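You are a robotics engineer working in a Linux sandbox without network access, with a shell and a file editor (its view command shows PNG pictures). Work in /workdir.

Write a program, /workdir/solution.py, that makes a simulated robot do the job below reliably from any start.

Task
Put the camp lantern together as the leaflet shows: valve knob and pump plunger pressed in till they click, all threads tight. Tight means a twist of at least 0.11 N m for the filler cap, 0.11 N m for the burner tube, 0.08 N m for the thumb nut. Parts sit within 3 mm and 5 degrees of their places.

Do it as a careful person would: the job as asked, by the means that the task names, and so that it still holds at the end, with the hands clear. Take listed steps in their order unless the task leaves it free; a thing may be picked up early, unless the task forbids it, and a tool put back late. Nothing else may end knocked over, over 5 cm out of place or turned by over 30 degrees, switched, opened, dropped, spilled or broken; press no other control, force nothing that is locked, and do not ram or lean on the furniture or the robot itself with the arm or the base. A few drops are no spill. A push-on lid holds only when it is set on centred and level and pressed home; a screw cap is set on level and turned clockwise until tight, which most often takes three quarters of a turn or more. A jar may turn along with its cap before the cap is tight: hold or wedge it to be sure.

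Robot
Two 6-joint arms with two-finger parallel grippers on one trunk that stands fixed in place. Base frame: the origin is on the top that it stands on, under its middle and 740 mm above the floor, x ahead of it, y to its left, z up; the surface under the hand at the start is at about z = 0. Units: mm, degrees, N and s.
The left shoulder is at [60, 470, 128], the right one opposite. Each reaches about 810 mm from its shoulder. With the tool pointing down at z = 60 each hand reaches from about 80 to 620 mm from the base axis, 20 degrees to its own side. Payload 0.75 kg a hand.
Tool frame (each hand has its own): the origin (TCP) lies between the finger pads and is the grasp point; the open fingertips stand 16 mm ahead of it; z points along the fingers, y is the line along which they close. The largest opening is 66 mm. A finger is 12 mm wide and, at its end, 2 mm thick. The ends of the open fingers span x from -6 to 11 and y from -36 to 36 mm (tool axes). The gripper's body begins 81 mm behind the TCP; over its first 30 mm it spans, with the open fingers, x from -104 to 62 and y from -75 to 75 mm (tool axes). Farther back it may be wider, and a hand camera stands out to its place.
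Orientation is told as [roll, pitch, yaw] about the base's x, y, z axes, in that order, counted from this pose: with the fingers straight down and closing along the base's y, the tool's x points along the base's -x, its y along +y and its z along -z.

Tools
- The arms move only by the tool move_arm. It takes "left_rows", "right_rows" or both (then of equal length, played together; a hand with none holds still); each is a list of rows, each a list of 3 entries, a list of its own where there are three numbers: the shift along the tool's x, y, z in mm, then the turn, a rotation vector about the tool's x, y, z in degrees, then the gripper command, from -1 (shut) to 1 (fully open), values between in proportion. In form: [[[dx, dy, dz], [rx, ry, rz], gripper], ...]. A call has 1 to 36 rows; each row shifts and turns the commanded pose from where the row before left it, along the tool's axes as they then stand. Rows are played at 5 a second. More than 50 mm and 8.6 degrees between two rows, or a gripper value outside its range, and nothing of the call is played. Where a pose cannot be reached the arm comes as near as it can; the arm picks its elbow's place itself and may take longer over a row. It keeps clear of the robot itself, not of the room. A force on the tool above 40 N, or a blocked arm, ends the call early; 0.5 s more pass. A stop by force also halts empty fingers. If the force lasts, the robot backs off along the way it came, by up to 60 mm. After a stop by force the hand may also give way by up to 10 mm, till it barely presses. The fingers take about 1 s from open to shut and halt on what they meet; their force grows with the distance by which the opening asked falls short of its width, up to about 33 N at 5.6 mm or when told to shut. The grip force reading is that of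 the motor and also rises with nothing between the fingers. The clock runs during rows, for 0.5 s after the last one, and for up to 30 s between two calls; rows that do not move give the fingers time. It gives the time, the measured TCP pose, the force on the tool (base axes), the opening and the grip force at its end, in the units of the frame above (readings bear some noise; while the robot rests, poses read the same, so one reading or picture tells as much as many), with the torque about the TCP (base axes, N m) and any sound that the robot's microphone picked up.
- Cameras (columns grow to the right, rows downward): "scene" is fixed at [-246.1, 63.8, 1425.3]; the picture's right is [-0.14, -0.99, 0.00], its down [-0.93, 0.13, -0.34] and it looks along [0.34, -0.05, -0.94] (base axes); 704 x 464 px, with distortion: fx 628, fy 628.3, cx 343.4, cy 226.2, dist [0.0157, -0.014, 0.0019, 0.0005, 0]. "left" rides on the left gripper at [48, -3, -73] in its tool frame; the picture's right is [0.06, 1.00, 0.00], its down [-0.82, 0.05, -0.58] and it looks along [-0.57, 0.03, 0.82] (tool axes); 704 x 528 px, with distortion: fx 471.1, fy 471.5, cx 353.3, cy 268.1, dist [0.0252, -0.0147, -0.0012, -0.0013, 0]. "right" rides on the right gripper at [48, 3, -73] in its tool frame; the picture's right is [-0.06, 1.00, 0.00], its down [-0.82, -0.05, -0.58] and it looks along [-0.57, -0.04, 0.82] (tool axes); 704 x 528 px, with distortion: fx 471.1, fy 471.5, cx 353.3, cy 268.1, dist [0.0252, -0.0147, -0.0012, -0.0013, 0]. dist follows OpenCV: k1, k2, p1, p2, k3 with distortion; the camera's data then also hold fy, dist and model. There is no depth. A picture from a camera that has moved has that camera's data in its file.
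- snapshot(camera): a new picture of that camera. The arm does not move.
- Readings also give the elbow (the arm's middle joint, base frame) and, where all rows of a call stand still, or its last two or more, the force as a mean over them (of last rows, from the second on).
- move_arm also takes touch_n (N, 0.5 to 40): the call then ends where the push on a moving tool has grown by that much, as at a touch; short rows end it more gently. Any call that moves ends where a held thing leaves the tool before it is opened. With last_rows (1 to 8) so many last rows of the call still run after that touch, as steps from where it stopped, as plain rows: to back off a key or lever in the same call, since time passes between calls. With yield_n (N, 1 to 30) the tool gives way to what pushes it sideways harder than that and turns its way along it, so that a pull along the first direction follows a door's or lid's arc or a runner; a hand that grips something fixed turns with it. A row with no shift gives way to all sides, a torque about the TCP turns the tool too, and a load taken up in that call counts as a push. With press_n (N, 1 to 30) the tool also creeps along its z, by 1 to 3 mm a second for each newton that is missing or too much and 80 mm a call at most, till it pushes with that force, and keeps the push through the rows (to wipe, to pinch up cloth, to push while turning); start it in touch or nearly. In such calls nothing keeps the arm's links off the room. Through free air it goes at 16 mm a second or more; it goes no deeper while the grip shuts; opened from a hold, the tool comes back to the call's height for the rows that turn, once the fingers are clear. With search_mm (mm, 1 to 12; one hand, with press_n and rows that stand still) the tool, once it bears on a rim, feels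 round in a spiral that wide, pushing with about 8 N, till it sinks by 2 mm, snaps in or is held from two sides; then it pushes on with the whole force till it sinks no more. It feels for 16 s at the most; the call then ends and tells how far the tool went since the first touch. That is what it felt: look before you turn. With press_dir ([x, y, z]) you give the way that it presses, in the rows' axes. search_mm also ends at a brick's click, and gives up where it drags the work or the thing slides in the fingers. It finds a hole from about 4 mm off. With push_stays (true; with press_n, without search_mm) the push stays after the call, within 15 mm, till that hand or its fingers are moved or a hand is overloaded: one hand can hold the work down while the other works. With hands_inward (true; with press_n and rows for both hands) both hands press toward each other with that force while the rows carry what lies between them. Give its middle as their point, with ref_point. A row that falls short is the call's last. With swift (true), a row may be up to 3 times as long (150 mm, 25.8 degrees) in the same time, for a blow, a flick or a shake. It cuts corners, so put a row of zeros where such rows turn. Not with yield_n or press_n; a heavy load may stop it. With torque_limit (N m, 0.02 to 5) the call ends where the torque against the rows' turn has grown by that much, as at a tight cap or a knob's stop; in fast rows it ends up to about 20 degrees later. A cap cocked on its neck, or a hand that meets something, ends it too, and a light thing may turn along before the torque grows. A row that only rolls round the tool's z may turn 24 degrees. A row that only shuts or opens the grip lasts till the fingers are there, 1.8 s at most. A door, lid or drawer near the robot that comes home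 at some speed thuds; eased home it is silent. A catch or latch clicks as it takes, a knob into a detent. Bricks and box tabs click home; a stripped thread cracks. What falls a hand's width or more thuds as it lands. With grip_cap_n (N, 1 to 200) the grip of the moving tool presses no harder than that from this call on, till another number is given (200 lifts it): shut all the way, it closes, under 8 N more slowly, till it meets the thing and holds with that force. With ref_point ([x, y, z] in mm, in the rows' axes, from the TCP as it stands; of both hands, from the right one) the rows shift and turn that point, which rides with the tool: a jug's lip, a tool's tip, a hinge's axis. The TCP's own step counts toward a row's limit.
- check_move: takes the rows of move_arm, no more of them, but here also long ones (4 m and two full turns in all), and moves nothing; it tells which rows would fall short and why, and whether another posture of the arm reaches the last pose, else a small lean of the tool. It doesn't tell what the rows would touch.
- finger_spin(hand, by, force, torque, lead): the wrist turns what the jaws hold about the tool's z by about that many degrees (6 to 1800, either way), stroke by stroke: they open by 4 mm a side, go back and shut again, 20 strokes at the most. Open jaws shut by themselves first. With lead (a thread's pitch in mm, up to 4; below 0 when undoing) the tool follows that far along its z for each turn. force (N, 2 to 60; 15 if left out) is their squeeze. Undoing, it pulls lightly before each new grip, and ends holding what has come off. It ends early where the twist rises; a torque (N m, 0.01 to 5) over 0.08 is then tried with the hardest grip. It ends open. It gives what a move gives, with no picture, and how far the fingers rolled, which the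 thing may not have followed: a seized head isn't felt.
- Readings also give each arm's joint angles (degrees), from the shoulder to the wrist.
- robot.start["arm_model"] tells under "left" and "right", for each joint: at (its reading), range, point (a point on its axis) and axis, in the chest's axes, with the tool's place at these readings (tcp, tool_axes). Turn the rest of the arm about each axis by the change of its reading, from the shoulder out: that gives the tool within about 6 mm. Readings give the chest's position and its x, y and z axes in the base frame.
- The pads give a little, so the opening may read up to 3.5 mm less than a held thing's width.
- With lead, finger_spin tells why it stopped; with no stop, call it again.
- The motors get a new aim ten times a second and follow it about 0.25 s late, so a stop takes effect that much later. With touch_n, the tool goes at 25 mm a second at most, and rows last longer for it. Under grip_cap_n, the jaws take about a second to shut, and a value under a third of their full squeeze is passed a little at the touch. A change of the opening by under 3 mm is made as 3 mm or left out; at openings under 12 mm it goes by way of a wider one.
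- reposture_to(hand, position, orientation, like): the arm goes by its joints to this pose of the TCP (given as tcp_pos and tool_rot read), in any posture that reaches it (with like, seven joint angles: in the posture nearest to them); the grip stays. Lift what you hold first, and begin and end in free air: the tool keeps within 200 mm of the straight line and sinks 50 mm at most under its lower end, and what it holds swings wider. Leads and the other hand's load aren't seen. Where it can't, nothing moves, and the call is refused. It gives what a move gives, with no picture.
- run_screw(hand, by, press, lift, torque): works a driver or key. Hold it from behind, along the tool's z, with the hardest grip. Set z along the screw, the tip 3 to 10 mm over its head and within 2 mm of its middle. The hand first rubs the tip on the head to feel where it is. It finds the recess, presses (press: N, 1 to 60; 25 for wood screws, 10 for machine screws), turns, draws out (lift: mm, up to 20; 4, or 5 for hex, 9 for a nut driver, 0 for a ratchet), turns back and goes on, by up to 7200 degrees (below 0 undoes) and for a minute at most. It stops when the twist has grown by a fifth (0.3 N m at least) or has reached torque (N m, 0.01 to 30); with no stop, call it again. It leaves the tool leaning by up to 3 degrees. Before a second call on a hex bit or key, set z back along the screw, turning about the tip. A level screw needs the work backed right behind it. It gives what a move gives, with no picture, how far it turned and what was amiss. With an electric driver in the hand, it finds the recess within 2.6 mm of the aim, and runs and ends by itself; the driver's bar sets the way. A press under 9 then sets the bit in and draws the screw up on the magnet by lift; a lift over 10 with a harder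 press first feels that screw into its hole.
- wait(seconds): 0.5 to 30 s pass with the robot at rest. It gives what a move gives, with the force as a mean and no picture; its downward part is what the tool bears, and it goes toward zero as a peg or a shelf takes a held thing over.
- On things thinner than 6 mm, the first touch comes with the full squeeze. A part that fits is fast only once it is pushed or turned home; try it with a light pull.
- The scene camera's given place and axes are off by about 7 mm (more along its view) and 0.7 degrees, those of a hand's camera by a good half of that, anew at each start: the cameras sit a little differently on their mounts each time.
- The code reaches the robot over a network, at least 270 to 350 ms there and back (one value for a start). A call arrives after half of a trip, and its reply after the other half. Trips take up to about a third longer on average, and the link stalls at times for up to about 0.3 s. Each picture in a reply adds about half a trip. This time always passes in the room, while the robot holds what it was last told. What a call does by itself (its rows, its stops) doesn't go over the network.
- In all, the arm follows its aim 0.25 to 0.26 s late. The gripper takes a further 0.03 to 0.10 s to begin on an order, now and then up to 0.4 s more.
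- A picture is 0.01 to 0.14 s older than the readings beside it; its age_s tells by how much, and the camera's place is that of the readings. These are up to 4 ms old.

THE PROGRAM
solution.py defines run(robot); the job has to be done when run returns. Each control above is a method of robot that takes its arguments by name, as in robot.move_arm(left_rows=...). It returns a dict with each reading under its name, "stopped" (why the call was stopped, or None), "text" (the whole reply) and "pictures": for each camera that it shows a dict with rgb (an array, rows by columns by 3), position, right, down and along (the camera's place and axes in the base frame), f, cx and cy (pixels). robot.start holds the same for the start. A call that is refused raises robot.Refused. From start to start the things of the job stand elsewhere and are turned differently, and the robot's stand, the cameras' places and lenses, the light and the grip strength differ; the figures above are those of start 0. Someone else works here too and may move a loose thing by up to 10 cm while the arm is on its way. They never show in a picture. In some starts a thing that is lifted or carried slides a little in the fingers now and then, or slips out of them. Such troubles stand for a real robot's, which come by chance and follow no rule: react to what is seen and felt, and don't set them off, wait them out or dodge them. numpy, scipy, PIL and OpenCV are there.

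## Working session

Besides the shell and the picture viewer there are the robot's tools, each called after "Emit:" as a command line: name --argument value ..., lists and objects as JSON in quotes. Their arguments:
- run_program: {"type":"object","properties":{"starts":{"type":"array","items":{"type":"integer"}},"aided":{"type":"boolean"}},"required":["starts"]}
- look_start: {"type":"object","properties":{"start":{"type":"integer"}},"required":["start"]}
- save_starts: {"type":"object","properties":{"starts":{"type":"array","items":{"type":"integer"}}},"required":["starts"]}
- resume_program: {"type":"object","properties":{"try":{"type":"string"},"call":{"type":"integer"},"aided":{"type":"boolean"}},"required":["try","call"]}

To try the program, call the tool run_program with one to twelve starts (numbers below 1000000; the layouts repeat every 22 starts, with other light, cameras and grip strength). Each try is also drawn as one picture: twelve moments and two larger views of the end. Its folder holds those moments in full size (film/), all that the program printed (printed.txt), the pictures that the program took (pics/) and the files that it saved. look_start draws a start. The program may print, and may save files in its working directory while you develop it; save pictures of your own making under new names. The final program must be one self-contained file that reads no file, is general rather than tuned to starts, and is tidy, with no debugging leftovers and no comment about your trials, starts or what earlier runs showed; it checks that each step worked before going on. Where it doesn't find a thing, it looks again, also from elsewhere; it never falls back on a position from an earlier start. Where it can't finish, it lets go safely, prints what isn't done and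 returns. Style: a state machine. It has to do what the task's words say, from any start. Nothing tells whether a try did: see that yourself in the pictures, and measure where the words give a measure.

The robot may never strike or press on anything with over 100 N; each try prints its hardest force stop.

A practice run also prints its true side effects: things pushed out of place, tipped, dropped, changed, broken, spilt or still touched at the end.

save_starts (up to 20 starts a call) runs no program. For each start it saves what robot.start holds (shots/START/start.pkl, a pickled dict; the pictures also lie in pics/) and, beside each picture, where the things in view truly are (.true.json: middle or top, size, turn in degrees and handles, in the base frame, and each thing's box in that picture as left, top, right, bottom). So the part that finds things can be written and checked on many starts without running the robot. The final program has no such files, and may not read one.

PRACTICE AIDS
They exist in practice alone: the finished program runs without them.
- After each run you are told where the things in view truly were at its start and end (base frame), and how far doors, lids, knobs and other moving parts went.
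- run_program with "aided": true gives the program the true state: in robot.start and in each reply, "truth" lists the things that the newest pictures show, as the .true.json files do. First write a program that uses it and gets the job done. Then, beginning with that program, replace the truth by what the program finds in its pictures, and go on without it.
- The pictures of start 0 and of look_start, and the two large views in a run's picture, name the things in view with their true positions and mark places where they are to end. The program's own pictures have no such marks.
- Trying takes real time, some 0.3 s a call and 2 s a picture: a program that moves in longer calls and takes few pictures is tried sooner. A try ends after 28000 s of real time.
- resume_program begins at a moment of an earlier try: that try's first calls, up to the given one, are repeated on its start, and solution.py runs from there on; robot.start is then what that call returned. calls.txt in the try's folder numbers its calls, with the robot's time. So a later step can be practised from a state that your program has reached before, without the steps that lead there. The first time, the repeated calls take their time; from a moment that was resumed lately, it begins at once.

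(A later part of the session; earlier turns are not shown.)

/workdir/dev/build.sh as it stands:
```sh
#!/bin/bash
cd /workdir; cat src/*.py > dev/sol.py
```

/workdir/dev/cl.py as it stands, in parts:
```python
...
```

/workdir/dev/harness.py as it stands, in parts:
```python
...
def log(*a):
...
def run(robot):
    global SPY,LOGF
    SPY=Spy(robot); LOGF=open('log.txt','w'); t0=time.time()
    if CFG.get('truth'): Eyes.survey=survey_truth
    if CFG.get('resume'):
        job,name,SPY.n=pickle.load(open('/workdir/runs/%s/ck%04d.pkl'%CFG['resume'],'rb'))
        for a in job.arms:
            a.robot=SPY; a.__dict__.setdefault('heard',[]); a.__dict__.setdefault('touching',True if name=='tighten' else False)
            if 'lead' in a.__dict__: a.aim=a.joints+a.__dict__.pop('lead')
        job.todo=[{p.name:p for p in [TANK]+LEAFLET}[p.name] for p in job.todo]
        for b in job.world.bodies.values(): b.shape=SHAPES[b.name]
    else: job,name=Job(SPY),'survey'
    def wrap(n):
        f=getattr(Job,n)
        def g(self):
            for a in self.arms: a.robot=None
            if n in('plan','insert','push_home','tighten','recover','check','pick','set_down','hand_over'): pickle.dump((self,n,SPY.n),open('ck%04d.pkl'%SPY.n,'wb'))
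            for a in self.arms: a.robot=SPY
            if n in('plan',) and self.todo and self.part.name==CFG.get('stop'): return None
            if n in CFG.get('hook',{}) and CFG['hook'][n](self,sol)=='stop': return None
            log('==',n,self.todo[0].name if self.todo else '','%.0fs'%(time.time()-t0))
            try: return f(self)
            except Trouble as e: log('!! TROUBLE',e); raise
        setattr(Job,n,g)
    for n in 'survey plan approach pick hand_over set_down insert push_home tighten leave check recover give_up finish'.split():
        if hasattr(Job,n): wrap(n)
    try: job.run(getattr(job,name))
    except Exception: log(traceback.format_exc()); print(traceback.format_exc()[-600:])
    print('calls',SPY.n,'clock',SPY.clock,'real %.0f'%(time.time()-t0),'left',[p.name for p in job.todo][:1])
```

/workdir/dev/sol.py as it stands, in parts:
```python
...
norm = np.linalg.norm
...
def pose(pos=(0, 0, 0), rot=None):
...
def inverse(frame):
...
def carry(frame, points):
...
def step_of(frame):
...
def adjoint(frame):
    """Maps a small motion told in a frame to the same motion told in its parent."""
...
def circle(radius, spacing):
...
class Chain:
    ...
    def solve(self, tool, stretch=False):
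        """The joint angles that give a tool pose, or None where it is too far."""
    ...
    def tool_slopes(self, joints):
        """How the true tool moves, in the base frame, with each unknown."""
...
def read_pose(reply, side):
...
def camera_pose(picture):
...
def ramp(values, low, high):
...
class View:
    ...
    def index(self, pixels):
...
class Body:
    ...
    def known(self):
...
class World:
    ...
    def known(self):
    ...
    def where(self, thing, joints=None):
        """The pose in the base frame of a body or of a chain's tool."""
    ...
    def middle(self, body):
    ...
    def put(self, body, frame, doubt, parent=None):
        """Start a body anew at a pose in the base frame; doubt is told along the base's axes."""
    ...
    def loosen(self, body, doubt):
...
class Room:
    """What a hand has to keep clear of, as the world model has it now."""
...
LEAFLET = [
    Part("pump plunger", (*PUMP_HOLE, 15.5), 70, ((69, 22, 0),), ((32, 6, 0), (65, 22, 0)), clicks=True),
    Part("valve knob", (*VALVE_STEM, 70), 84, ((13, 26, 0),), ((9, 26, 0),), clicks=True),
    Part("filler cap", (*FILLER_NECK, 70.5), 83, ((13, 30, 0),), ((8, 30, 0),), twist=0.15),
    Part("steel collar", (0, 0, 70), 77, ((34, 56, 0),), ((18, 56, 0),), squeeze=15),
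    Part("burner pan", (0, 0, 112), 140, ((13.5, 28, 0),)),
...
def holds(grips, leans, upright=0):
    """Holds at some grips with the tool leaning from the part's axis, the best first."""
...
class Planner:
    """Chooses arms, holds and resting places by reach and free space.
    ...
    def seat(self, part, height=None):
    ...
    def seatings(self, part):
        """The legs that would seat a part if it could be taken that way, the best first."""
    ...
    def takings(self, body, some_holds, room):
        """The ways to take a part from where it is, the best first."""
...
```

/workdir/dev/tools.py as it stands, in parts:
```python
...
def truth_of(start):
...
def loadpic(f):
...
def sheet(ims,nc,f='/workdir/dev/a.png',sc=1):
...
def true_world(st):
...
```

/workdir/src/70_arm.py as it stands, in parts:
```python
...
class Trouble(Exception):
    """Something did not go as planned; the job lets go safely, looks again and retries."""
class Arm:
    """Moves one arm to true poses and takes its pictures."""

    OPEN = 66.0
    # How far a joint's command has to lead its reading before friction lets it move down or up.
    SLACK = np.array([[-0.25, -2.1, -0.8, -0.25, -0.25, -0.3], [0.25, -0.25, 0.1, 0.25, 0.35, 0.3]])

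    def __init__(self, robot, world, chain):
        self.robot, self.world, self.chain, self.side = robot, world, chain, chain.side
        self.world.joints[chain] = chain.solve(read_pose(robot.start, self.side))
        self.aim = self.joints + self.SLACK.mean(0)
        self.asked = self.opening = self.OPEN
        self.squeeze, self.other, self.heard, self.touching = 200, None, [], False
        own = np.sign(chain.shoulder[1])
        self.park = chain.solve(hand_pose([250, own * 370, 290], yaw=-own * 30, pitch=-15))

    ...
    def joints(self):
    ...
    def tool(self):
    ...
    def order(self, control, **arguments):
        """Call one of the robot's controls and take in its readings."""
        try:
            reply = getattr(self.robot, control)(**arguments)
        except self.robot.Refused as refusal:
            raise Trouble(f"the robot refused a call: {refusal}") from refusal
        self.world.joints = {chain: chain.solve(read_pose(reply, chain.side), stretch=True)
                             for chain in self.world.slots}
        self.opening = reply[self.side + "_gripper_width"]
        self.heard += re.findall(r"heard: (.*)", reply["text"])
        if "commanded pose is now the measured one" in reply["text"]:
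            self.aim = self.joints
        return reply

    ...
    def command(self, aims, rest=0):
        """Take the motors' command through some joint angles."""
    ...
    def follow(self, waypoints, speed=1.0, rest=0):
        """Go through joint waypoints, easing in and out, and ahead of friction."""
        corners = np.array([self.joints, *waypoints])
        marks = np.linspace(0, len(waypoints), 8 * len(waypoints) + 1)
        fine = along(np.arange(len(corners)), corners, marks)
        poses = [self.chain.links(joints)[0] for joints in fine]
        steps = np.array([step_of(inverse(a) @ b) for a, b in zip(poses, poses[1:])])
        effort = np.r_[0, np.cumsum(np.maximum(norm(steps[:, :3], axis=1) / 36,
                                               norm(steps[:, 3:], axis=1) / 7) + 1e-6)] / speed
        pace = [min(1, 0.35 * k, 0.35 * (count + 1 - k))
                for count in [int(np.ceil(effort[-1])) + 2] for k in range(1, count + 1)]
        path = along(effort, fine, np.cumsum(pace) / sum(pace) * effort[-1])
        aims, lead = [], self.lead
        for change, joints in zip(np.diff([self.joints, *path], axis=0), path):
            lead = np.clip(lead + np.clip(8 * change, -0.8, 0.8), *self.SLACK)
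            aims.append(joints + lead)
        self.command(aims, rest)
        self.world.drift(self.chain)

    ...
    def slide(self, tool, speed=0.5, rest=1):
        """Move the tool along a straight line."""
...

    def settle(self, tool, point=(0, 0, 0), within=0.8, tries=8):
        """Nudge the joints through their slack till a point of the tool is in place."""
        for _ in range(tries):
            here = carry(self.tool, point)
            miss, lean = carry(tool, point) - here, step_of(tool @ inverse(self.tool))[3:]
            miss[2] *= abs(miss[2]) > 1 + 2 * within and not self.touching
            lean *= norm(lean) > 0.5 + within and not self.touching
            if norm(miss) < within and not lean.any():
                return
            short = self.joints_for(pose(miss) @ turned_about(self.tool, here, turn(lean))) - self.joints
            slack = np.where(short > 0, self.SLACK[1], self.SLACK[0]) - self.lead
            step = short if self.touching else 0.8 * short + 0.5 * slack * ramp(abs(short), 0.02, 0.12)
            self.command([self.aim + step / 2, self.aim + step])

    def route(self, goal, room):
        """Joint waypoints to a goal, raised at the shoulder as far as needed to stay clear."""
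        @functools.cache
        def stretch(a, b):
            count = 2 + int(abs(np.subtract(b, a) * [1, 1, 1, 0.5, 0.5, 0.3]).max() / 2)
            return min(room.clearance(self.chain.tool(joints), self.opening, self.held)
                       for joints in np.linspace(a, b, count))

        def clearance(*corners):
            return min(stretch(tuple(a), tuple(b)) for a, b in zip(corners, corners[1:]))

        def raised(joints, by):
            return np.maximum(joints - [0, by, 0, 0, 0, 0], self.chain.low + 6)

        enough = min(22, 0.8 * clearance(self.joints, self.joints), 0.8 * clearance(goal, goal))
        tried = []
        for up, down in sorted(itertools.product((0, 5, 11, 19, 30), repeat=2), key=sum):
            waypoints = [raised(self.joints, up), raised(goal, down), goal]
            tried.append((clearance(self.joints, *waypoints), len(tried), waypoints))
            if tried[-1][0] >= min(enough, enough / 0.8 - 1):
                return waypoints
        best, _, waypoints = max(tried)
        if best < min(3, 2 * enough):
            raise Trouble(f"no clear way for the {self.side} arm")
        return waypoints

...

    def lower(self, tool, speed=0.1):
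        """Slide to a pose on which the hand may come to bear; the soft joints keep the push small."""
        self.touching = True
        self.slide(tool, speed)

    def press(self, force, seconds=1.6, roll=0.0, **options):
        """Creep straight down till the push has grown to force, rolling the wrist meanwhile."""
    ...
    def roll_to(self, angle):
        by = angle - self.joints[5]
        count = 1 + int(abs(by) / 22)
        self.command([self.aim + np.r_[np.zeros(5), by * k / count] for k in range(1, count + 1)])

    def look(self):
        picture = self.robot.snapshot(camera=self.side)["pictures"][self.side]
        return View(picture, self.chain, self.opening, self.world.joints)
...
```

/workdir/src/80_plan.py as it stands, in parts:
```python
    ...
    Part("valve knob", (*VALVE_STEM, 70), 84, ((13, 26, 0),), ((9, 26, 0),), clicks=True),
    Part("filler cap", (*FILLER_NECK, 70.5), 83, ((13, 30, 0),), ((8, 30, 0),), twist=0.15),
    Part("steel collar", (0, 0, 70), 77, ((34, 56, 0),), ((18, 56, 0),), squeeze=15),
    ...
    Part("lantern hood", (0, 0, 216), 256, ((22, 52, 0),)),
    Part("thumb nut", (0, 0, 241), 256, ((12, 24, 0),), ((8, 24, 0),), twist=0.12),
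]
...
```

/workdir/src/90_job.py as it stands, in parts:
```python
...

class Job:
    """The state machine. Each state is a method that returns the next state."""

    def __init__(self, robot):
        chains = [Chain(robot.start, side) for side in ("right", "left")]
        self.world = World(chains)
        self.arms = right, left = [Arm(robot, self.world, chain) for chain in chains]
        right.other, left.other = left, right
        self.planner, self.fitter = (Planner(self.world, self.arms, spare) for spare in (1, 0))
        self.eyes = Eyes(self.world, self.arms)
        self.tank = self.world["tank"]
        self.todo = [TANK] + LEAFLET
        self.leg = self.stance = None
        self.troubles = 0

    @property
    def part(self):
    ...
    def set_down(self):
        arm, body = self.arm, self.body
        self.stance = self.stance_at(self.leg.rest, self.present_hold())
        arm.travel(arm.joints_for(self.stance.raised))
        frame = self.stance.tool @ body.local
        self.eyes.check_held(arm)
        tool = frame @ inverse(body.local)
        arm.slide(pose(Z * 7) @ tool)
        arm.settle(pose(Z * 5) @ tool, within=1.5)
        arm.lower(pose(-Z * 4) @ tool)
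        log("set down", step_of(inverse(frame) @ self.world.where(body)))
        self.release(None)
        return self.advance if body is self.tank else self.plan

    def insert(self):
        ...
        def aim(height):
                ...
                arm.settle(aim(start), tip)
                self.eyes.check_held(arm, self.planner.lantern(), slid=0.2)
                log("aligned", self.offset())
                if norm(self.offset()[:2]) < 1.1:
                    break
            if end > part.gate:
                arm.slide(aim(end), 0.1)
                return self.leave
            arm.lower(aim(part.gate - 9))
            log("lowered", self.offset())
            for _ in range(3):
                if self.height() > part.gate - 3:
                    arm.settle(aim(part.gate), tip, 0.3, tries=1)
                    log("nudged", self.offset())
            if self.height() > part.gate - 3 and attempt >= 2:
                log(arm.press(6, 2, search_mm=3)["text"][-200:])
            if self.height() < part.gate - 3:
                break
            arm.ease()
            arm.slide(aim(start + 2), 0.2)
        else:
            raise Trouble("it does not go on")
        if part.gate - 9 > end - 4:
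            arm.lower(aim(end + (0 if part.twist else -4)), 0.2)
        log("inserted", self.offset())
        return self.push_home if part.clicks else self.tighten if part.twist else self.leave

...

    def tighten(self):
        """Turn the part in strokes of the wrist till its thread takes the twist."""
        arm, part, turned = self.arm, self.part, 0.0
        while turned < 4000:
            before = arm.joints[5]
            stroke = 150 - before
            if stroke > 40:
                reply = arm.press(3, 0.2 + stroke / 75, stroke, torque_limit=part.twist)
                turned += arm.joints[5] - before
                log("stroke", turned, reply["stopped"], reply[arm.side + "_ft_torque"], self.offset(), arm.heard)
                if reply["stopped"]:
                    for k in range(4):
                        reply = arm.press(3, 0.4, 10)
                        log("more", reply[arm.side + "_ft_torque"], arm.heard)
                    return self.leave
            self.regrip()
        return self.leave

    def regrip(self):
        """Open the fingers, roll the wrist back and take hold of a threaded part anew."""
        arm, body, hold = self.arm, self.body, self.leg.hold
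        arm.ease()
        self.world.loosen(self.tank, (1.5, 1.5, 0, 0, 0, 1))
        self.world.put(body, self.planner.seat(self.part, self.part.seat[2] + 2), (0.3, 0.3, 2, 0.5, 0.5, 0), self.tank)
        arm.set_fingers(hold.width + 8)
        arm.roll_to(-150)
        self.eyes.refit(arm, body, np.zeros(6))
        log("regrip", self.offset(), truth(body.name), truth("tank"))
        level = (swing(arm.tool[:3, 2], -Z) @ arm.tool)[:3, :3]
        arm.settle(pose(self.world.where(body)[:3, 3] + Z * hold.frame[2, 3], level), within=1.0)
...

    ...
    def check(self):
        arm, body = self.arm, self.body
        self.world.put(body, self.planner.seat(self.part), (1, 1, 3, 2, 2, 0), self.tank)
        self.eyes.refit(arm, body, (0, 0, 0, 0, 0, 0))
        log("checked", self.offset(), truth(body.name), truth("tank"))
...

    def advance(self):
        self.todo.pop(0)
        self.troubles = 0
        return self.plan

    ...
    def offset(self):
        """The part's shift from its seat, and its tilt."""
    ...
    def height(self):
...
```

```bash
cd /workdir; cat $(ls -d runs/* | tail -1)/log.txt | grep -v ' held ' | cut -c1-170
```

```text
 319   638s s j6 125 Tz 0.03 None z 207.45 [306.0, -97.0] z[129.0, 260.0] y116.0 t0 14.00  () 31.10
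 323   646s refit burner tube (0.51 0.94)
 323   646s regrip [-0.1 -0.7 2.7 0.6] [303.0, -99.0] z[129.0, 259.0] y116.0 t0 [303.0, -99.0] z[0.0, 140.0] y17.0 t0
 329   658s s j6 149 Tz 0.03 None z 206.44 [302.0, -99.0] z[128.0, 258.0] y178.0 t0 18.00  () 30.40
 333   666s refit burner tube (0.73 0.87)
 333   666s regrip [-0.3 -0.4 2.4 0.2] [302.0, -99.0] z[128.0, 258.0] y-175.0 t0 [302.0, -99.0] z[0.0, 140.0] y19.0 t0
 340   679s s j6 151 Tz 0.06 None z 207.84 [302.0, -99.0] z[127.0, 257.0] y-114.0 t0 19.00  () 31.60
 344   688s refit burner tube (0.73 0.96)
 344   688s regrip [-0.1 -0.3 1.2 0.0] [302.0, -99.0] z[127.0, 257.0] y-114.0 t0 [302.0, -99.0] z[0.0, 140.0] y19.0 t0
 349   698s s j6 150 Tz 0.03 None z 202.73 [302.0, -99.0] z[126.0, 256.0] y-56.0 t0 19.00  () 30.60
 353   705s refit burner tube (0.72 0.89)
 353   705s regrip [-0.1 -0.2 0.6 0.2] [302.0, -99.0] z[126.0, 256.0] y-57.0 t0 [302.0, -99.0] z[0.0, 140.0] y19.0 t0
 359   714s s j6 -71 Tz 0.13 None z 207.82 [302.0, -99.0] z[126.0, 256.0] y-134.0 t0 19.00  () 31.00
 361   716s t j6 -61 Tz 0.19 None z 207.62 [302.0, -99.0] z[126.0, 256.0] y-138.0 t0 19.00  () 30.90
 363   718s t j6 -50 Tz 0.09 None z 207.52 [302.0, -99.0] z[126.0, 256.0] y-139.0 t0 19.00  () 30.80
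 365   719s t j6 -40 Tz 0.16 None z 207.03 [302.0, -99.0] z[126.0, 256.0] y-139.0 t0 19.00  () 30.90
 367   721s t j6 -31 Tz 0.15 None z 206.92 [302.0, -99.0] z[126.0, 256.0] y-140.0 t0 19.00  () 31.20
 369   722s t j6 -21 Tz 0.12 None z 206.92 [302.0, -99.0] z[126.0, 256.0] y-140.0 t0 19.00  () 31.30
 371   724s t j6 -11 Tz 0.24 None z 206.84 [302.0, -99.0] z[126.0, 256.0] y-140.0 t0 19.00  () 30.50
 373   726s t j6 -1 Tz 0.13 None z 206.72 [302.0, -99.0] z[126.0, 256.0] y-140.0 t0 19.00  () 31.20
 375   728s t j6 9 Tz 0.22 None z 206.64 [302.0, -99.0] z[126.0, 256.0] y-140.0 t0 19.00  () 30.70
 377   729s t j6 19 Tz 0.13 None z 206.23 [302.0, -99.0] z[126.0, 256.0] y-141.0 t0 19.00  () 30.30
 379   731s t j6 29 Tz 0.16 None z 206.14 [302.0, -99.0] z[126.0, 256.0] y-141.0 t0 19.00  () 31.10
 381   733s t j6 39 Tz 0.15 None z 206.04 [302.0, -99.0] z[126.0, 256.0] y-141.0 t0 19.00  () 30.50
 383   734s t j6 50 Tz 0.16 None z 206.02 [302.0, -99.0] z[126.0, 256.0] y-141.0 t0 19.00  () 31.00
 385   736s t j6 59 Tz 0.19 None z 205.92 [302.0, -99.0] z[126.0, 256.0] y-141.0 t0 18.00  () 30.90
 387   738s t j6 70 Tz 0.14 None z 206.03 [302.0, -99.0] z[126.0, 256.0] y-142.0 t0 18.00  () 30.80
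 389   739s t j6 79 Tz 0.26 None z 205.93 [302.0, -99.0] z[126.0, 256.0] y-142.0 t0 18.00  () 30.80
 391   741s t j6 90 Tz 0.08 None z 205.63 [302.0, -99.0] z[126.0, 256.0] y-142.0 t0 18.00  () 30.70
 393   743s t j6 100 Tz 0.19 None z 205.23 [302.0, -99.0] z[126.0, 256.0] y-142.0 t0 18.00  () 30.70
 395   744s t j6 109 Tz 0.13 None z 205.22 [302.0, -99.0] z[126.0, 256.0] y-142.0 t0 18.00  () 30.70
 397   746s t j6 119 Tz 0.14 None z 205.01 [302.0, -99.0] z[126.0, 256.0] y-142.0 t0 18.00  () 30.50
 399   748s t j6 129 Tz 0.18 None z 204.72 [302.0, -99.0] z[126.0, 256.0] y-143.0 t0 18.00  () 30.60
 401   750s t j6 139 Tz 0.11 None z 204.61 [302.0, -99.0] z[126.0, 256.0] y-143.0 t0 18.00  () 30.90
 403   751s t j6 149 Tz 0.19 None z 204.32 [302.0, -99.0] z[126.0, 256.0] y-143.0 t0 18.00  () 30.70
```

```bash
cd /workdir; python - <<'EOF'
s=open('src/90_job.py').read()
a=s.index('    def tighten(self'); b=s.index('    def regrip(self')
s=s[:a]+'''    def tighten(self):
        """Turn the part by one stroke of the wrist."""
        arm = self.arm
        if self.turned > 4400:
            raise Trouble("its thread does not get tight")
        if arm.joints[5] > 100:
            self.regrip()
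        before = arm.joints[5]
        reply = arm.press(3, 0.2 + (150 - before) / 75, 150 - before, torque_limit=0.1)
        self.turned += max(arm.joints[5] - before, 30)
        log("stroke", self.turned, bool(reply["stopped"]), arm.twist, arm.drag, arm.heard)
        return self.snug if reply["stopped"] or arm.twist - np.median(arm.drag) > 0.05 else self.tighten

    def snug(self):
        """Go on in small steps and measure the twist; the fingers slip before the thread suffers."""
        arm, twists = self.arm, []
        while len(twists) < 14:
            if arm.joints[5] > 150:
                self.regrip()
            arm.press(3, 0.2, 10)
            twists.append(arm.twist - np.median(arm.drag))
            if len(twists) > 2 and (max(twists[-3:]) < 0.06 or sorted(twists)[-2] > SURE * self.part.twist):
                break
        self.turned += 10 * len(twists)
        log("snug", twists, arm.heard)
        return self.leave if sorted(twists)[-2] > self.part.twist and max(twists[-3:]) > 0.06 else self.tighten

'''+s[b:]
s=s.replace("        self.troubles = 0\n\n    @property","        self.troubles = self.turned = 0\n\n    @property").replace("        self.todo.pop(0)\n        self.troubles = 0","        self.todo.pop(0)\n        self.troubles = self.turned = 0")
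s=s.replace("class Job:","SURE = 1.8\n\n\nclass Job:")
open('src/90_job.py','w').write(s)
s=open('src/70_arm.py').read()
s=s.replace('''        self.heard += re''','''        self.twist = read_pose(reply, self.side)[:3, 2] @ -np.array(reply[self.side + "_ft_torque"])
        self.heard += re''')
s=s.replace('''for k in range(1, count + 1)])

    def look''','''for k in range(1, count + 1)])
        self.drag.append(abs(self.twist))

    def look''')
s=s.replace("        self.asked = self.opening = self.OPEN\n","        self.asked = self.opening = self.OPEN\n        self.twist, self.drag = 0.0, [0.05]\n")
open('src/70_arm.py','w').write(s)
s=open('src/80_plan.py').read()
s=s.replace("twist=0.15","twist=0.11").replace("twist=0.12","twist=0.08")
open('src/80_plan.py','w').write(s)
h=open('dev/harness.py').read()
h=h.replace("a.__dict__.setdefault('heard',[]);","a.__dict__.setdefault('heard',[]); a.__dict__.setdefault('drag',[.05]); job.__dict__.setdefault('turned',0);")
h=h.replace("if n in('plan','insert','push_home','tighten','recover','check','pick','set_down','hand_over'):","if n in('plan','insert','push_home','tighten','recover','check','pick','set_down','hand_over','snug'):").replace("push_home tighten leave","push_home tighten snug leave")
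open('dev/harness.py','w').write(h)
EOF
dev/build.sh; cat > dev/cfg.py <<'EOF'
truth=1
resume=('016_start5',532)
def h(job,sol): sol.SURE=9
hook={'tighten':h}
EOF
cat > dev/lg.sh <<'EOF'
#!/bin/bash
# usage: lg.sh [run-prefix] [grep -v pattern]
cd /workdir; d=$(ls -d runs/${1}* | tail -1); grep -Ev "${2:- held | refit |== (approach|pick|leave|check|tighten|snug)}" $d/log.txt | cut -c1-${3:-170}
EOF
chmod +x dev/lg.sh
```

```text
(no output)
```

Emit:
resume_program --try "016_start5" --call 532 --aided true

```text
start 5: the program ran to its end; ended at 1259 s after 94 calls; force stops 0; side effects: none; picture: runs/019_start5/film.png
truly, at the start (base frame, mm): lantern tank middle [305.0, -91.0, 70.0], turned 19.0 degrees; steel collar middle [436.0, 272.0, 25.0], turned -146.0 degrees; burner pan middle [283.0, -428.0, 13.0], turned -90.0 degrees; mesh mantle middle [340.0, 80.0, 29.0], turned -90.0 degrees; lantern globe middle [445.0, -305.0, 56.0], turned -164.0 degrees; globe guard middle [428.0, -428.0, 53.0], turned -90.0 degrees; lantern hood middle [290.0, -280.0, 19.0], turned -90.0 degrees; filler cap middle [281.0, 157.0, 16.0], turned 98.0 degrees; valve knob middle [225.0, 184.0, 13.0], turned -11.0 degrees; pump plunger middle [336.0, 235.0, 16.0], turned -180.0 degrees; burner tube middle [410.0, 80.0, 71.0], turned -90.0 degrees; thumb nut middle [392.0, 124.0, 19.0], turned 81.0 degrees; green parts board middle [345.0, 150.0, 12.0], turned -90.0 degrees; blue parts board middle [358.0, -353.0, 3.0], turned -90.0 degrees; lantern leaflet middle [629.0, 213.0, 133.0], turned -91.0 degrees; teal t-shirt middle [619.0, -313.0, 30.0], its own corners (two of the hem, then the upper outer ends) [[627.0, -351.0, 4.0], [572.0, -338.0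, 1.0], [615.0, -250.0, 1.0], [685.0, -375.0, 1.0]], the middle of its top edge [661.0, -315.0, 3.0], 20% lying open
truly, at the end (base frame, mm): lantern tank middle [311.0, -107.0, 70.0], turned 7.0 degrees; steel collar middle [311.0, -108.0, 91.0], turned 84.0 degrees; burner pan middle [311.0, -108.0, 119.0], turned -53.0 degrees; mesh mantle middle [311.0, -107.0, 168.0], turned -104.0 degrees; lantern globe middle [309.0, -107.0, 166.0], turned -122.0 degrees; globe guard middle [309.0, -106.0, 163.0], turned -27.0 degrees; lantern hood middle [311.0, -107.0, 229.0], turned -121.0 degrees; filler cap middle [259.0, -114.0, 80.0], turned 29.0 degrees; thumb nut middle [311.0, -107.0, 254.0], turned -127.0 degrees; blue parts board middle [358.0, -353.0, 3.0], turned -90.0 degrees; yellow plug middle [222.0, -553.0, 6.0], turned -130.0 degrees; yellow plug middle [222.0, -581.0, 6.0], turned 109.0 degrees; yellow plug lead middle [354.0, -567.0, 2.0]; white plug middle [222.0, -601.0, 6.0], turned 129.0 degrees; green parts board middle [344.0, 151.0, 12.0], turned -90.0 degrees; white plug lead middle [354.0, -615.0, 2.0]
calls 626 clock 1258.7 real 296 left []
```

```bash
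cd /workdir; dev/lg.sh; printf "truth=1\nresume=('010_start5',129)\nstop='burner tube'\n" > dev/cfg.py
```

```text
 533  1075s stroke 120.12 False 0.05 (0.05) ()
 537  1083s regrip [0.1 -0.1 4.5 0.9] [308.0, -102.0] z[247.0, 272.0] y129.0 t0 [308.0, -102.0] z[0.0, 140.0] y13.0 t0
 546  1102s stroke 418.51 False 0.00 (0.05 0.03) ()
 550  1109s regrip [0.4 0.3 5.1 0.5] [308.0, -102.0] z[246.0, 271.0] y-169.0 t0 [308.0, -102.0] z[0.0, 140.0] y13.0 t0
 553  1118s stroke 717.27 False 0.04 (0.05 0.03 0.00) ()
 557  1125s regrip [0.4 0.7 4.6 0.6] [307.0, -102.0] z[245.0, 270.0] y-112.0 t0 [307.0, -102.0] z[0.0, 140.0] y13.0 t0
 560  1135s stroke 1016.14 False 0.03 (0.05 0.03 0.00 0.01) ()
 564  1142s regrip [-0.4 0.1 3.4 0.2] [307.0, -102.0] z[245.0, 270.0] y-55.0 t0 [307.0, -102.0] z[0.0, 140.0] y13.0 t0
 569  1154s stroke 1315.48 False 0.05 (0.05 0.03 0.00 0.01 0.03) ()
 573  1162s regrip [0.3 0.5 3.4 1.0] [307.0, -102.0] z[244.0, 269.0] y6.0 t0 [307.0, -102.0] z[0.0, 140.0] y13.0 t0
 581  1178s stroke 1614.78 False 0.03 (0.05 0.03 0.00 0.01 0.03 0.03) ()
 585  1184s regrip [0.5 -0.0 3.8 0.5] [307.0, -103.0] z[243.0, 268.0] y65.0 t0 [307.0, -103.0] z[0.0, 140.0] y13.0 t0
 590  1196s stroke 1913.88 False 0.02 (0.05 0.03 0.00 0.01 0.03 0.03 0.04) ()
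 594  1204s regrip [0.4 0.1 3.0 0.5] [307.0, -103.0] z[242.0, 267.0] y130.0 t0 [307.0, -103.0] z[0.0, 140.0] y13.0 t0
 597  1214s stroke 2156.13 True -0.18 (0.05 0.03 0.00 0.01 0.03 0.03 0.04 0.04) ()
 607  1228s regrip [0.3 -0.1 1.8 0.7] [312.0, -106.0] z[241.0, 266.0] y-126.0 t0 [312.0, -106.0] z[0.0, 140.0] y8.0 t0
 620  1245s snug (0.24 0.26 0.13 0.29 0.18 0.10 0.10 0.37 0.28 0.25 0.21 -0.04 0.20 -0.05) ()
 625  1253s checked [0.9 -1.0 3.1 0.5] [311.0, -107.0] z[241.0, 266.0] y-127.0 t0 [311.0, -107.0] z[0.0, 140.0] y7.0 t0
 625  1253s == plan  293s
 625  1253s == finish  293s
```

Emit:
resume_program --try "010_start5" --call 129 --aided true

```text
start 5: the program ran to its end; ended at 556 s after 162 calls; force stops 0; side effects: none; picture: runs/020_start5/film.png
truly, at the start (base frame, mm): lantern tank middle [305.0, -91.0, 70.0], turned 19.0 degrees; steel collar middle [436.0, 272.0, 25.0], turned -146.0 degrees; burner pan middle [283.0, -428.0, 13.0], turned -90.0 degrees; mesh mantle middle [340.0, 80.0, 29.0], turned -90.0 degrees; lantern globe middle [445.0, -305.0, 56.0], turned -164.0 degrees; globe guard middle [428.0, -428.0, 53.0], turned -90.0 degrees; lantern hood middle [290.0, -280.0, 19.0], turned -90.0 degrees; filler cap middle [281.0, 157.0, 16.0], turned 98.0 degrees; valve knob middle [225.0, 184.0, 13.0], turned -11.0 degrees; pump plunger middle [336.0, 235.0, 16.0], turned -180.0 degrees; burner tube middle [410.0, 80.0, 71.0], turned -90.0 degrees; thumb nut middle [392.0, 124.0, 19.0], turned 81.0 degrees; green parts board middle [345.0, 150.0, 12.0], turned -90.0 degrees; blue parts board middle [358.0, -353.0, 3.0], turned -90.0 degrees; lantern leaflet middle [629.0, 213.0, 133.0], turned -91.0 degrees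; teal t-shirt middle [619.0, -313.0, 30.0], its own corners (two of the hem, then the upper outer ends) [[627.0, -351.0, 4.0], [572.0, -338.0, 1.0], [615.0, -250.0, 1.0], [685.0, -375.0, 1.0]], the middle of its top edge [661.0, -315.0, 3.0], 20% lying open
truly, at the end (base frame, mm): lantern tank middle [310.0, -85.0, 70.0], turned 23.0 degrees; steel collar middle [309.0, -85.0, 91.0], turned 43.0 degrees; burner pan middle [309.0, -85.0, 119.0], turned -42.0 degrees; mesh mantle middle [340.0, 80.0, 29.0], turned -90.0 degrees; lantern globe middle [445.0, -305.0, 56.0], turned -164.0 degrees; globe guard middle [428.0, -428.0, 53.0], turned -90.0 degrees; lantern hood middle [290.0, -280.0, 19.0], turned -90.0 degrees; filler cap middle [261.0, -106.0, 80.0], turned 41.0 degrees; valve knob middle [331.0, -135.0, 80.0], turned -97.0 degrees; pump plunger middle [358.0, -64.0, 53.0], turned 26.0 degrees; burner tube middle [410.0, 80.0, 71.0], turned -90.0 degrees; thumb nut middle [392.0, 124.0, 19.0], turned 81.0 degrees; green parts board middle [345.0, 150.0, 12.0], turned -90.0 degrees; blue parts board middle [358.0, -353.0, 3.0], turned -90.0 degrees; teal t-shirt middle [619.0, -313.0, 30.0], its own corners (two of the hem, then the upper outer ends) [[627.0, -351.0, 4.0], [572.0, -338.0, 1.0], [615.0, -250.0, 1.0], [685.0, -375.0, 1.0]], the middle of its top edge [661.0, -315.0, 3.0], 20% lying open; lantern leaflet middle [629.0, 213.0, 133.0], turned -91.0 degrees
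calls 291 clock 555.2 real 321 left ['burner tube']
```

```bash
cd /workdir; dev/lg.sh
```

```text
 129   250s == push_home valve knob 0s
 138   272s 10 [0.0 0.7 15.0] ()
 139   275s 20 [0.1 0.6 14.9] ()
 140   278s 30 [0.1 0.3 14.3] (snap)
 141   281s [0.4 1.0 14.4] (snap)
 145   287s checked [0.7 -0.5 0.9 0.3] [324.0, -142.0] z[70.0, 90.0] y-101.0 t0 [306.0, -91.0] z[0.0, 140.0] y20.0 t0
 145   287s == plan filler cap 36s
 155   307s gripped 28.80 [-0.4 -0.4 -0.5 0.4 0.2 -0.1]
 157   309s == set_down filler cap 56s
 161   318s set down [0.4 -1.1 0.0 -0.5 -0.1 -0.3]
 165   325s == plan filler cap 73s
 178   348s gripped 29.00 [-0.9 0.6 0.6 -0.1 0.4 0.3]
 180   350s == insert filler cap 95s
 185   358s aligned [-0.1 0.1 15.7 0.7]
 186   361s lowered [0.2 4.9 10.5 1.1]
 187   362s nudged [0.4 5.0 10.6 1.8]
 188   364s nudged [0.1 -1.5 6.1 1.5]
 189   366s inserted [-0.4 -1.0 2.6 0.2]
 190   368s stroke 124.37 False 0.10 (0.05) (snap)
 194   375s regrip [0.1 0.1 3.5 0.2] [256.0, -103.0] z[74.0, 93.0] y-87.0 t0 [307.0, -86.0] z[0.0, 140.0] y19.0 t0
 200   390s stroke 423.99 False 0.07 (0.05 0.00) (snap)
 204   396s regrip [0.0 0.0 1.9 0.2] [256.0, -103.0] z[72.0, 91.0] y-27.0 t0 [306.0, -87.0] z[0.0, 140.0] y19.0 t0
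 209   409s stroke 706.93 True -0.18 (0.05 0.00 0.07) (snap)
 215   419s regrip [0.3 -0.0 0.4 0.3] [263.0, -105.0] z[70.0, 89.0] y43.0 t0 [311.0, -83.0] z[0.0, 140.0] y25.0 t0
 221   428s snug (0.19 0.25 0.43) (snap)
 226   436s checked [0.1 -0.6 0.3 0.5] [261.0, -106.0] z[70.0, 89.0] y41.0 t0 [310.0, -85.0] z[0.0, 140.0] y23.0 t0
 226   436s == plan steel collar 193s
 235   458s gripped 55.20 [-1.7 -0.8 1.6 -0.6 -0.4 0.2]
 237   460s == insert steel collar 215s
 253   490s aligned [0.0 -1.4 8.6 0.4]
 259   497s aligned [0.4 0.3 9.4 0.7]
 260   501s lowered [0.1 -0.2 0.3 0.3]
 261   502s inserted [0.5 -0.3 -0.8 0.3]
 266   509s checked [-0.7 0.1 0.6 0.3] [309.0, -85.0] z[70.0, 112.0] y43.0 t0 [310.0, -85.0] z[0.0, 140.0] y23.0 t0
 266   509s == plan burner pan 273s
 278   532s gripped 26.80 [-1.3 -1.4 -0.8 -0.1 -0.1 0.3]
 280   534s == insert burner pan 294s
 284   542s aligned [-0.1 -0.1 32.0 0.7]
 285   546s lowered [-0.2 -1.1 16.1 0.5]
 286   548s inserted [-0.0 -1.0 0.7 0.1]
 291   555s checked [-0.4 -0.5 0.8 0.2] [309.0, -85.0] z[112.0, 126.0] y-42.0 t0 [310.0, -85.0] z[0.0, 140.0] y23.0 t0
```

```bash
cd /workdir; python dev/cl.py 020 181 190 | cut -c1-200;  python dev/cl.py 020 208 222 | cut -c1-200; python dev/cl.py 020 238 260 | cut -c1-200
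```

```text
181  right_rows: 12  [252.3 -114.2 114.2] [60.9 12.8 0.0 95.3 1.4 73.5 25.7] [0.4 2.5 5.0] [-0.25 0.15 -0.02] 29.0 
182 snapshot camera: right      
183  right_rows: 2  [255.9 -113.7 106.2] [60.5 13.9 0.0 95.4 1.4 72.6 25.3] [-1.4 -1.6 2.7] [-0.26 0.06 -0.04] 29.0 
184  right_rows: 2  [256.6 -112.4 105.4] [60.5 14.2 0.0 95.1 1.4 72.6 25.3] [-3.7 -5.0 -0.1] [-0.24 0.14 0.0] 29.0 
185 snapshot camera: right      
186  right_rows: 7  [256.6 -108.0 100.1] [61.1 14.6 0.0 95.6 0.9 70.6 24.6] [3.2 6.1 18.0] [-0.43 0.1 -0.04] 29.2 
187  right_rows: 2  [256.7 -108.1 100.1] [61.1 14.1 0.0 96.3 0.8 69.6 24.5] [5.9 12.0 16.7] [-0.22 0.06 -0.02] 29.2 
188  right_rows: 2  [256.4 -114.5 95.7] [60.7 13.6 0.0 97.9 0.8 68.9 24.0] [3.2 9.9 6.4] [-0.12 0.03 -0.02] 29.0 
189  right_rows: 5  [256.1 -113.5 92.3] [60.9 15.0 0.0 96.6 0.5 70.5 25.0] [-9.0 -20.2 3.0] [0.29 -0.11 0.08] 28.8 
190  right_rows: 9  press_n: 3  torque_limit: 0.1 [256.5 -112.4 91.3] [60.9 15.2 0.0 96.4 0.6 70.3 149.4] [-6.0 -11.9 9.8] [-0.38 0.21 0.1] 28.8 
208  right_rows: 3  [256.3 -109.1 91.6] [61.2 15.1 0.0 96.6 0.6 69.3 -149.7] [-5.02 -8.32 -0.13] [0.28 0.0 -0.04] 28.8 
209  right_rows: 21  press_n: 3  torque_limit: 0.1 [257.8 -109.5 89.7] [61.0 15.3 0.0 96.7 0.5 69.1 133.2] [0.0 -0.2 -1.5] [0.11 -0.03 -0.18] 28.8 ['stopped in row 21 (right hand): the torque grew by 
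210  right_rows: 1  press_n: 3  [257.6 -109.5 89.6] [61.0 15.3 0.0 96.7 0.5 69.1 141.0] [1.4 1.9 5.1] [-0.13 0.02 0.24] 28.8 
211  right_rows: 1  press_n: 3  [257.2 -109.0 89.6] [61.1 15.3 0.0 96.7 0.5 68.9 151.0] [2.1 4.5 5.8] [-0.31 0.04 0.3] 28.8 
212  right_rows: 1  [256.9 -109.5 89.7] [61.2 15.3 0.0 96.7 0.3 69.0 151.5] [1.9 0.9 -10.4] [0.39 -0.17 0.2] 28.8 
213  right_rows: 3  [256.9 -109.9 89.4] [61.2 15.3 0.0 96.7 0.3 69.2 151.5] [-0.26 -0.27 -0.83] [0.11 -0.03 0.02] 37.8 
214  right_rows: 14  [258.0 -109.6 96.5] [61.0 14.5 0.0 96.5 0.3 69.4 -148.7] [2.0 3.2 0.5] [-0.3 0.02 0.04] 37.8 
215 snapshot camera: right      
216  right_rows: 2  [262.3 -110.0 95.9] [60.5 14.5 0.0 96.7 0.3 68.7 -149.6] [0.6 3.0 3.4] [-0.22 0.16 -0.05] 37.8 
217  right_rows: 2  [263.8 -112.1 92.7] [60.1 15.0 0.0 96.4 0.6 69.3 -149.7] [-6.4 -11.1 -1.8] [0.21 -0.16 0.0] 37.8 
218  right_rows: 2  [263.9 -112.0 92.9] [60.1 15.0 0.0 96.4 0.6 69.3 -149.7] [-5.2 -10.1 -2.5] [0.23 -0.2 0.05] 37.8 
219  right_rows: 2  [263.8 -111.7 93.0] [60.1 15.1 0.0 96.3 0.6 69.4 -149.7] [-6.6 -10.8 -1.4] [0.16 -0.22 0.04] 37.8 
220  right_rows: 3  [263.0 -110.6 93.5] [60.2 15.3 0.0 96.0 0.8 69.7 -149.7] [-5.54 -10.24 -0.64] [0.38 -0.19 0.01] 28.4 
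221  right_rows: 1  press_n: 3  [263.1 -109.7 93.3] [60.4 15.3 0.0 95.9 0.4 69.5 -141.6] [-3.0 -6.4 0.8] [-0.11 0.22 0.47] 28.8 
222  right_rows: 1  [262.3 -110.2 93.6] [60.4 15.4 0.0 95.6 0.5 70.1 -140.5] [-2.0 -4.5 -8.1] [0.27 -0.19 0.27] 28.8 
238  left_rows: 32 grip_cap_n: 15 [380.1 19.7 188.1] [53.7 27.3 0.0 60.6 2.7 74.0 15.0] [-8.7 13.0 -4.4] [0.32 0.11 0.03] 55.2 
239  left_rows: 13 grip_cap_n: 15 [313.8 -80.9 180.9] [61.2 36.3 0.0 49.2 13.1 70.7 -32.0] [-8.9 18.1 -5.8] [0.07 -0.05 0.06] 55.2 
240 snapshot camera: left      
241  left_rows: 2 grip_cap_n: 15 [312.6 -81.4 181.1] [61.2 36.3 0.0 49.2 13.4 70.7 -32.6] [5.6 -9.2 4.4] [0.2 0.09 0.0] 55.2 
242  left_rows: 2 grip_cap_n: 15 [313.3 -79.1 174.7] [61.1 36.2 0.0 50.3 13.6 70.3 -33.0] [9.7 -18.3 3.9] [0.34 0.1 -0.04] 55.2 
243  left_rows: 2 grip_cap_n: 15 [312.8 -77.6 173.0] [61.0 36.2 0.0 50.5 13.6 70.6 -32.8] [-3.2 5.0 -5.7] [-0.32 -0.08 0.0] 55.2 
244  left_rows: 2 grip_cap_n: 15 [313.4 -78.4 187.5] [61.0 36.3 0.0 47.7 13.3 72.8 -32.2] [-9.2 16.6 -6.8] [-0.29 -0.08 0.04] 55.2 
245  left_rows: 2 grip_cap_n: 15 [313.6 -80.2 186.3] [61.1 36.4 0.0 47.9 13.3 72.0 -32.2] [2.0 -2.0 4.2] [0.27 0.21 -0.05] 55.2 
246  left_rows: 2 grip_cap_n: 15 [313.6 -80.5 181.6] [61.1 36.4 0.0 48.9 13.3 71.1 -32.2] [6.7 -9.7 4.2] [0.26 0.24 -0.06] 55.2 
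247  left_rows: 2 grip_cap_n: 15 [312.4 -79.6 174.9] [61.2 36.3 0.0 50.1 13.6 70.4 -32.9] [9.0 -17.0 5.9] [0.36 0.13 -0.04] 55.2 
248  left_rows: 2 grip_cap_n: 15 [312.1 -78.5 176.7] [61.1 36.3 0.0 49.6 13.6 71.2 -32.9] [-6.4 11.2 -6.0] [-0.32 -0.07 0.07] 55.2 
249  left_rows: 7 grip_cap_n: 15 [314.0 -77.6 121.1] [60.8 35.9 0.0 61.4 15.5 59.3 -36.5] [1.3 -1.9 4.3] [0.38 0.13 -0.08] 55.2 
250  left_rows: 2 grip_cap_n: 15 [312.2 -78.1 115.0] [61.0 36.0 0.0 62.4 15.5 58.2 -36.6] [1.9 -1.9 4.0] [0.31 0.12 -0.09] 55.2 
251  left_rows: 2 grip_cap_n: 15 [311.9 -78.3 111.5] [61.0 36.3 0.0 62.4 15.5 58.1 -36.5] [-9.0 15.9 -3.0] [-0.29 -0.18 0.08] 55.2 
252  left_rows: 2 grip_cap_n: 15 [311.2 -79.0 111.8] [61.1 36.4 0.0 62.3 15.5 58.2 -36.4] [-5.8 12.2 -0.7] [-0.03 0.01 -0.03] 55.2 
253 snapshot camera: left      
254  left_rows: 2 grip_cap_n: 15 [310.8 -79.4 111.5] [61.1 36.5 0.0 62.2 15.6 58.3 -36.4] [-0.7 1.7 -1.3] [-0.05 0.1 0.05] 55.2 
255  left_rows: 2 grip_cap_n: 15 [312.3 -78.0 110.8] [61.0 36.5 0.0 62.2 15.5 58.4 -36.5] [3.3 -7.9 -0.6] [-0.28 -0.13 0.11] 55.2 
256  left_rows: 2 grip_cap_n: 15 [312.4 -77.5 110.6] [60.9 36.5 0.0 62.2 15.5 58.5 -36.0] [0.6 -0.6 -3.3] [-0.31 -0.12 0.08] 55.2 
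257  left_rows: 2 grip_cap_n: 15 [311.7 -77.1 111.9] [61.0 36.4 0.0 61.9 15.3 59.1 -35.6] [-1.6 3.2 -5.9] [-0.27 -0.07 0.03] 55.2 
258  left_rows: 2 grip_cap_n: 15 [311.7 -77.8 112.7] [61.0 36.4 0.0 61.9 15.3 58.9 -35.5] [-2.5 6.0 -2.7] [-0.02 -0.12 0.01] 55.2 
259 snapshot camera: left      
260  left_rows: 7 grip_cap_n: 15 [310.8 -78.1 103.6] [61.1 36.4 0.0 63.9 15.6 56.5 -36.5] [2.0 -2.7 4.0] [0.32 0.1 -0.06] 55.2 
```

```bash
cd /workdir; python - <<'EOF'
s=open('src/70_arm.py').read()
a=s.index('    def settle(self'); b=s.index('    def route(self')
s=s[:a]+'''    def settle(self, tool, point=(0, 0, 0), within=0.8, tries=8):
        """Nudge the joints through their slack till a point of the tool is in place."""
        weights = np.array([2, 2, 0.7, 2, 2, 0.7]) * ([1, 1, 0, 1, 1, 1] if self.touching else 1)
        for _ in range(tries):
            here = carry(self.tool, point)
            miss = np.r_[carry(tool, point) - here, step_of(tool @ inverse(self.tool))[3:]]
            if (norm(miss[:2]) < within and abs(miss[2]) < 1 + 2 * within
                    and norm(miss[3:] * [1, 1, 0.5]) < 0.5 + within):
                return
            slopes = (adjoint(pose(-here)) @ self.chain.tool_slopes(self.joints)[:, 6:12]) * weights[:, None]
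            short = np.linalg.solve(slopes.T @ slopes + np.diag(self.RELUCTANCE ** 2), slopes.T @ (miss * weights))
            slack = np.where(short > 0, self.SLACK[1], self.SLACK[0]) - self.lead
            step = 0.9 * short + 0.55 * slack * ramp(abs(short), 0.02, 0.14) * (not self.touching)
            self.command([self.aim + step / 2, self.aim + step])

'''+s[b:]
s=s.replace('''0.25, 0.35, 0.3]])
''','''0.25, 0.35, 0.3]])
    RELUCTANCE = np.array([1.5, 5, 2, 1, 1, 0.2])      # fine moves spare the joints with much slack
''')
s=s.replace("lead = np.clip(lead + np.clip(8 * change, -0.8, 0.8), *self.SLACK)","lead = np.clip(lead + np.clip(4 * np.ptp(self.SLACK, axis=0) * change, -0.8, 0.8), *self.SLACK)")
s=s.replace('''    def lower(self, tool, speed=0.1):
        """Slide to a pose on which the hand may come to bear; the soft joints keep the push small."""
        self.touching = True
        self.slide(tool, speed)
''','''    def lower(self, shift, speed=0.1):
        """Shift the hand where it may come to bear; the soft joints keep the push small."""
        self.touching = True
        self.slide(pose(shift) @ self.tool, speed)
''')
open('src/70_arm.py','w').write(s)
s=open('src/90_job.py').read()
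s=s.replace("        arm.lower(pose(-Z * 4) @ tool)\n","        arm.lower(Z * (tool[2, 3] - 4 - arm.tool[2, 3]))\n")
s=s.replace("            arm.lower(aim(part.gate - 9))\n","            arm.lower(Z * (part.gate - 9 - self.height()) - self.offset()[:3] * [0.5, 0.5, 0])\n")
s=s.replace("            arm.lower(aim(end + (0 if part.twist else -4)), 0.2)","            arm.lower(Z * (end - (0 if part.twist else 4) - self.height()), 0.2)")
s=s.replace("        self.world.put(body, self.planner.seat(self.part), (1, 1, 3, 2, 2, 0), self.tank)\n","        self.world.loosen(self.tank, (3, 3, 0, 0, 0, 2))\n        self.world.put(body, self.planner.seat(self.part), (1, 1, 3, 2, 2, 0), self.tank)\n")
s=s.replace("self.world.loosen(self.tank, (1.5, 1.5, 0, 0, 0, 1))","self.world.loosen(self.tank, (3, 3, 0, 0, 0, 2))")
open('src/90_job.py','w').write(s)
EOF
dev/build.sh; cd dev; python - <<'EOF'
from tools import *
for st in (6,8,14,21):
    w,arms,T=true_world(st); b=w['pump plunger']; print(st,T['pump plunger'])
    room=Room(w,without=[b])
    for sp in (1,0):
        P=Planner(w,arms,sp); tk=P.takings(b,holds(LEAFLET[0].side_grips,P.SIDE_LEANS,90),room)
        print(sp,[(l.arm.side[0],round(l.cost,1)) for l in tk],len(P.seatings(LEAFLET[0])))
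    print({o.name:(w.middle(o)-w.middle(b)).round() for o in w.known() if norm(w.middle(o)-w.middle(b))<75 and o is not b}, w.where(b)[:3,2])
EOF
```

```text
6 {'name': 'pump plunger', 'centre': [456.0, 137.0, 13.0], 'size': [22.0, 22.0, 75.0], 'yaw': 25.0, 'tilt': 80, 'foot_top_z': [-6.0, 33.0], 'box': [695, 193, 712, 225]}
1 [] 2
0 [('l', np.float64(4.9))] 2
{'plunger stand': array([-46.,  13.,   2.])} [-0.89 -0.42  0.17]
8 {'name': 'pump plunger', 'centre': [404.0, 131.0, 16.0], 'size': [22.0, 22.0, 75.0], 'yaw': 7.0, 'tilt': 86, 'foot_top_z': [2.0, 29.0], 'box': [697, 129, 712, 198]}
1 [] 2
0 [] 2
{'valve knob': array([-52.,   8.,   0.]), 'plunger stand': array([ 6., 19., -1.]), 'green board': array([-59.,  19., -13.])} [-0.99 -0.12  0.07]
14 {'name': 'pump plunger', 'centre': [436.0, 162.0, 16.0], 'size': [22.0, 22.0, 75.0], 'yaw': 93.0, 'tilt': 86, 'foot_top_z': [2.0, 29.0], 'box': [698, 157, 712, 185]}
1 [] 2
0 [('l', np.float64(7.3)), ('l', np.float64(8.7)), ('l', np.float64(10.2)), ('l', np.float64(11.1)), ('l', np.float64(11.1))] 2
{'plunger stand': array([-26., -12.,  -1.])} [ 0.05 -1.    0.07]
21 {'name': 'pump plunger', 'centre': [397.0, 232.0, 16.0], 'size': [22.0, 22.0, 75.0], 'yaw': 166.0, 'tilt': 86, 'foot_top_z': [2.0, 29.0]}
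1 [] 0
0 [] 0
{'valve knob': array([-50., -17.,  -0.]), 'plunger stand': array([13., 18., -1.]), 'green board': array([-52.,  18., -13.])} [ 0.97 -0.24  0.07]
```

```bash
cd /workdir/dev; python - <<'EOF'
from tools import *
ims=[]
for st in (6,8,14,21):
    w,arms,T=true_world(st); b=w['pump plunger']; m=w.middle(b)
    im=np.full((400,400,3),255,np.uint8); P=lambda p:(int(200-(p[1]-m[1])*2),int(200-(p[0]-m[0])*2))
    for o in w.known():
        for p in carry(w.where(o),o.shape.hull): cv2.circle(im,P(p),1,(0,0,255) if o is b else (0,0,0),-1)
        cv2.putText(im,o.name.split()[-1],P(w.middle(o)),0,.4,(255,0,0))
    ims.append(im)
for st in (6,8,14,21):
    d=loadpic(f'/workdir/shots/{st}/pics/000_scene.png'); T=truth_of(st); c=np.array(T['pump plunger']['centre'])
    q=inverse(camera_pose(d))@np.r_[c,1]; u=q[:2]/q[2]*d['f']+[d['cx'],d['cy']]
    k=400/(200*d['f']/q[2]); ims.append(cv2.warpAffine(d['rgb'][:,:,::-1].copy(),np.array([[k,0,200-k*u[0]],[0,k,200-k*u[1]]]),(400,400),flags=cv2.INTER_CUBIC))
sheet(ims,4,sc=.85)
EOF
```

```text
(no output)
```

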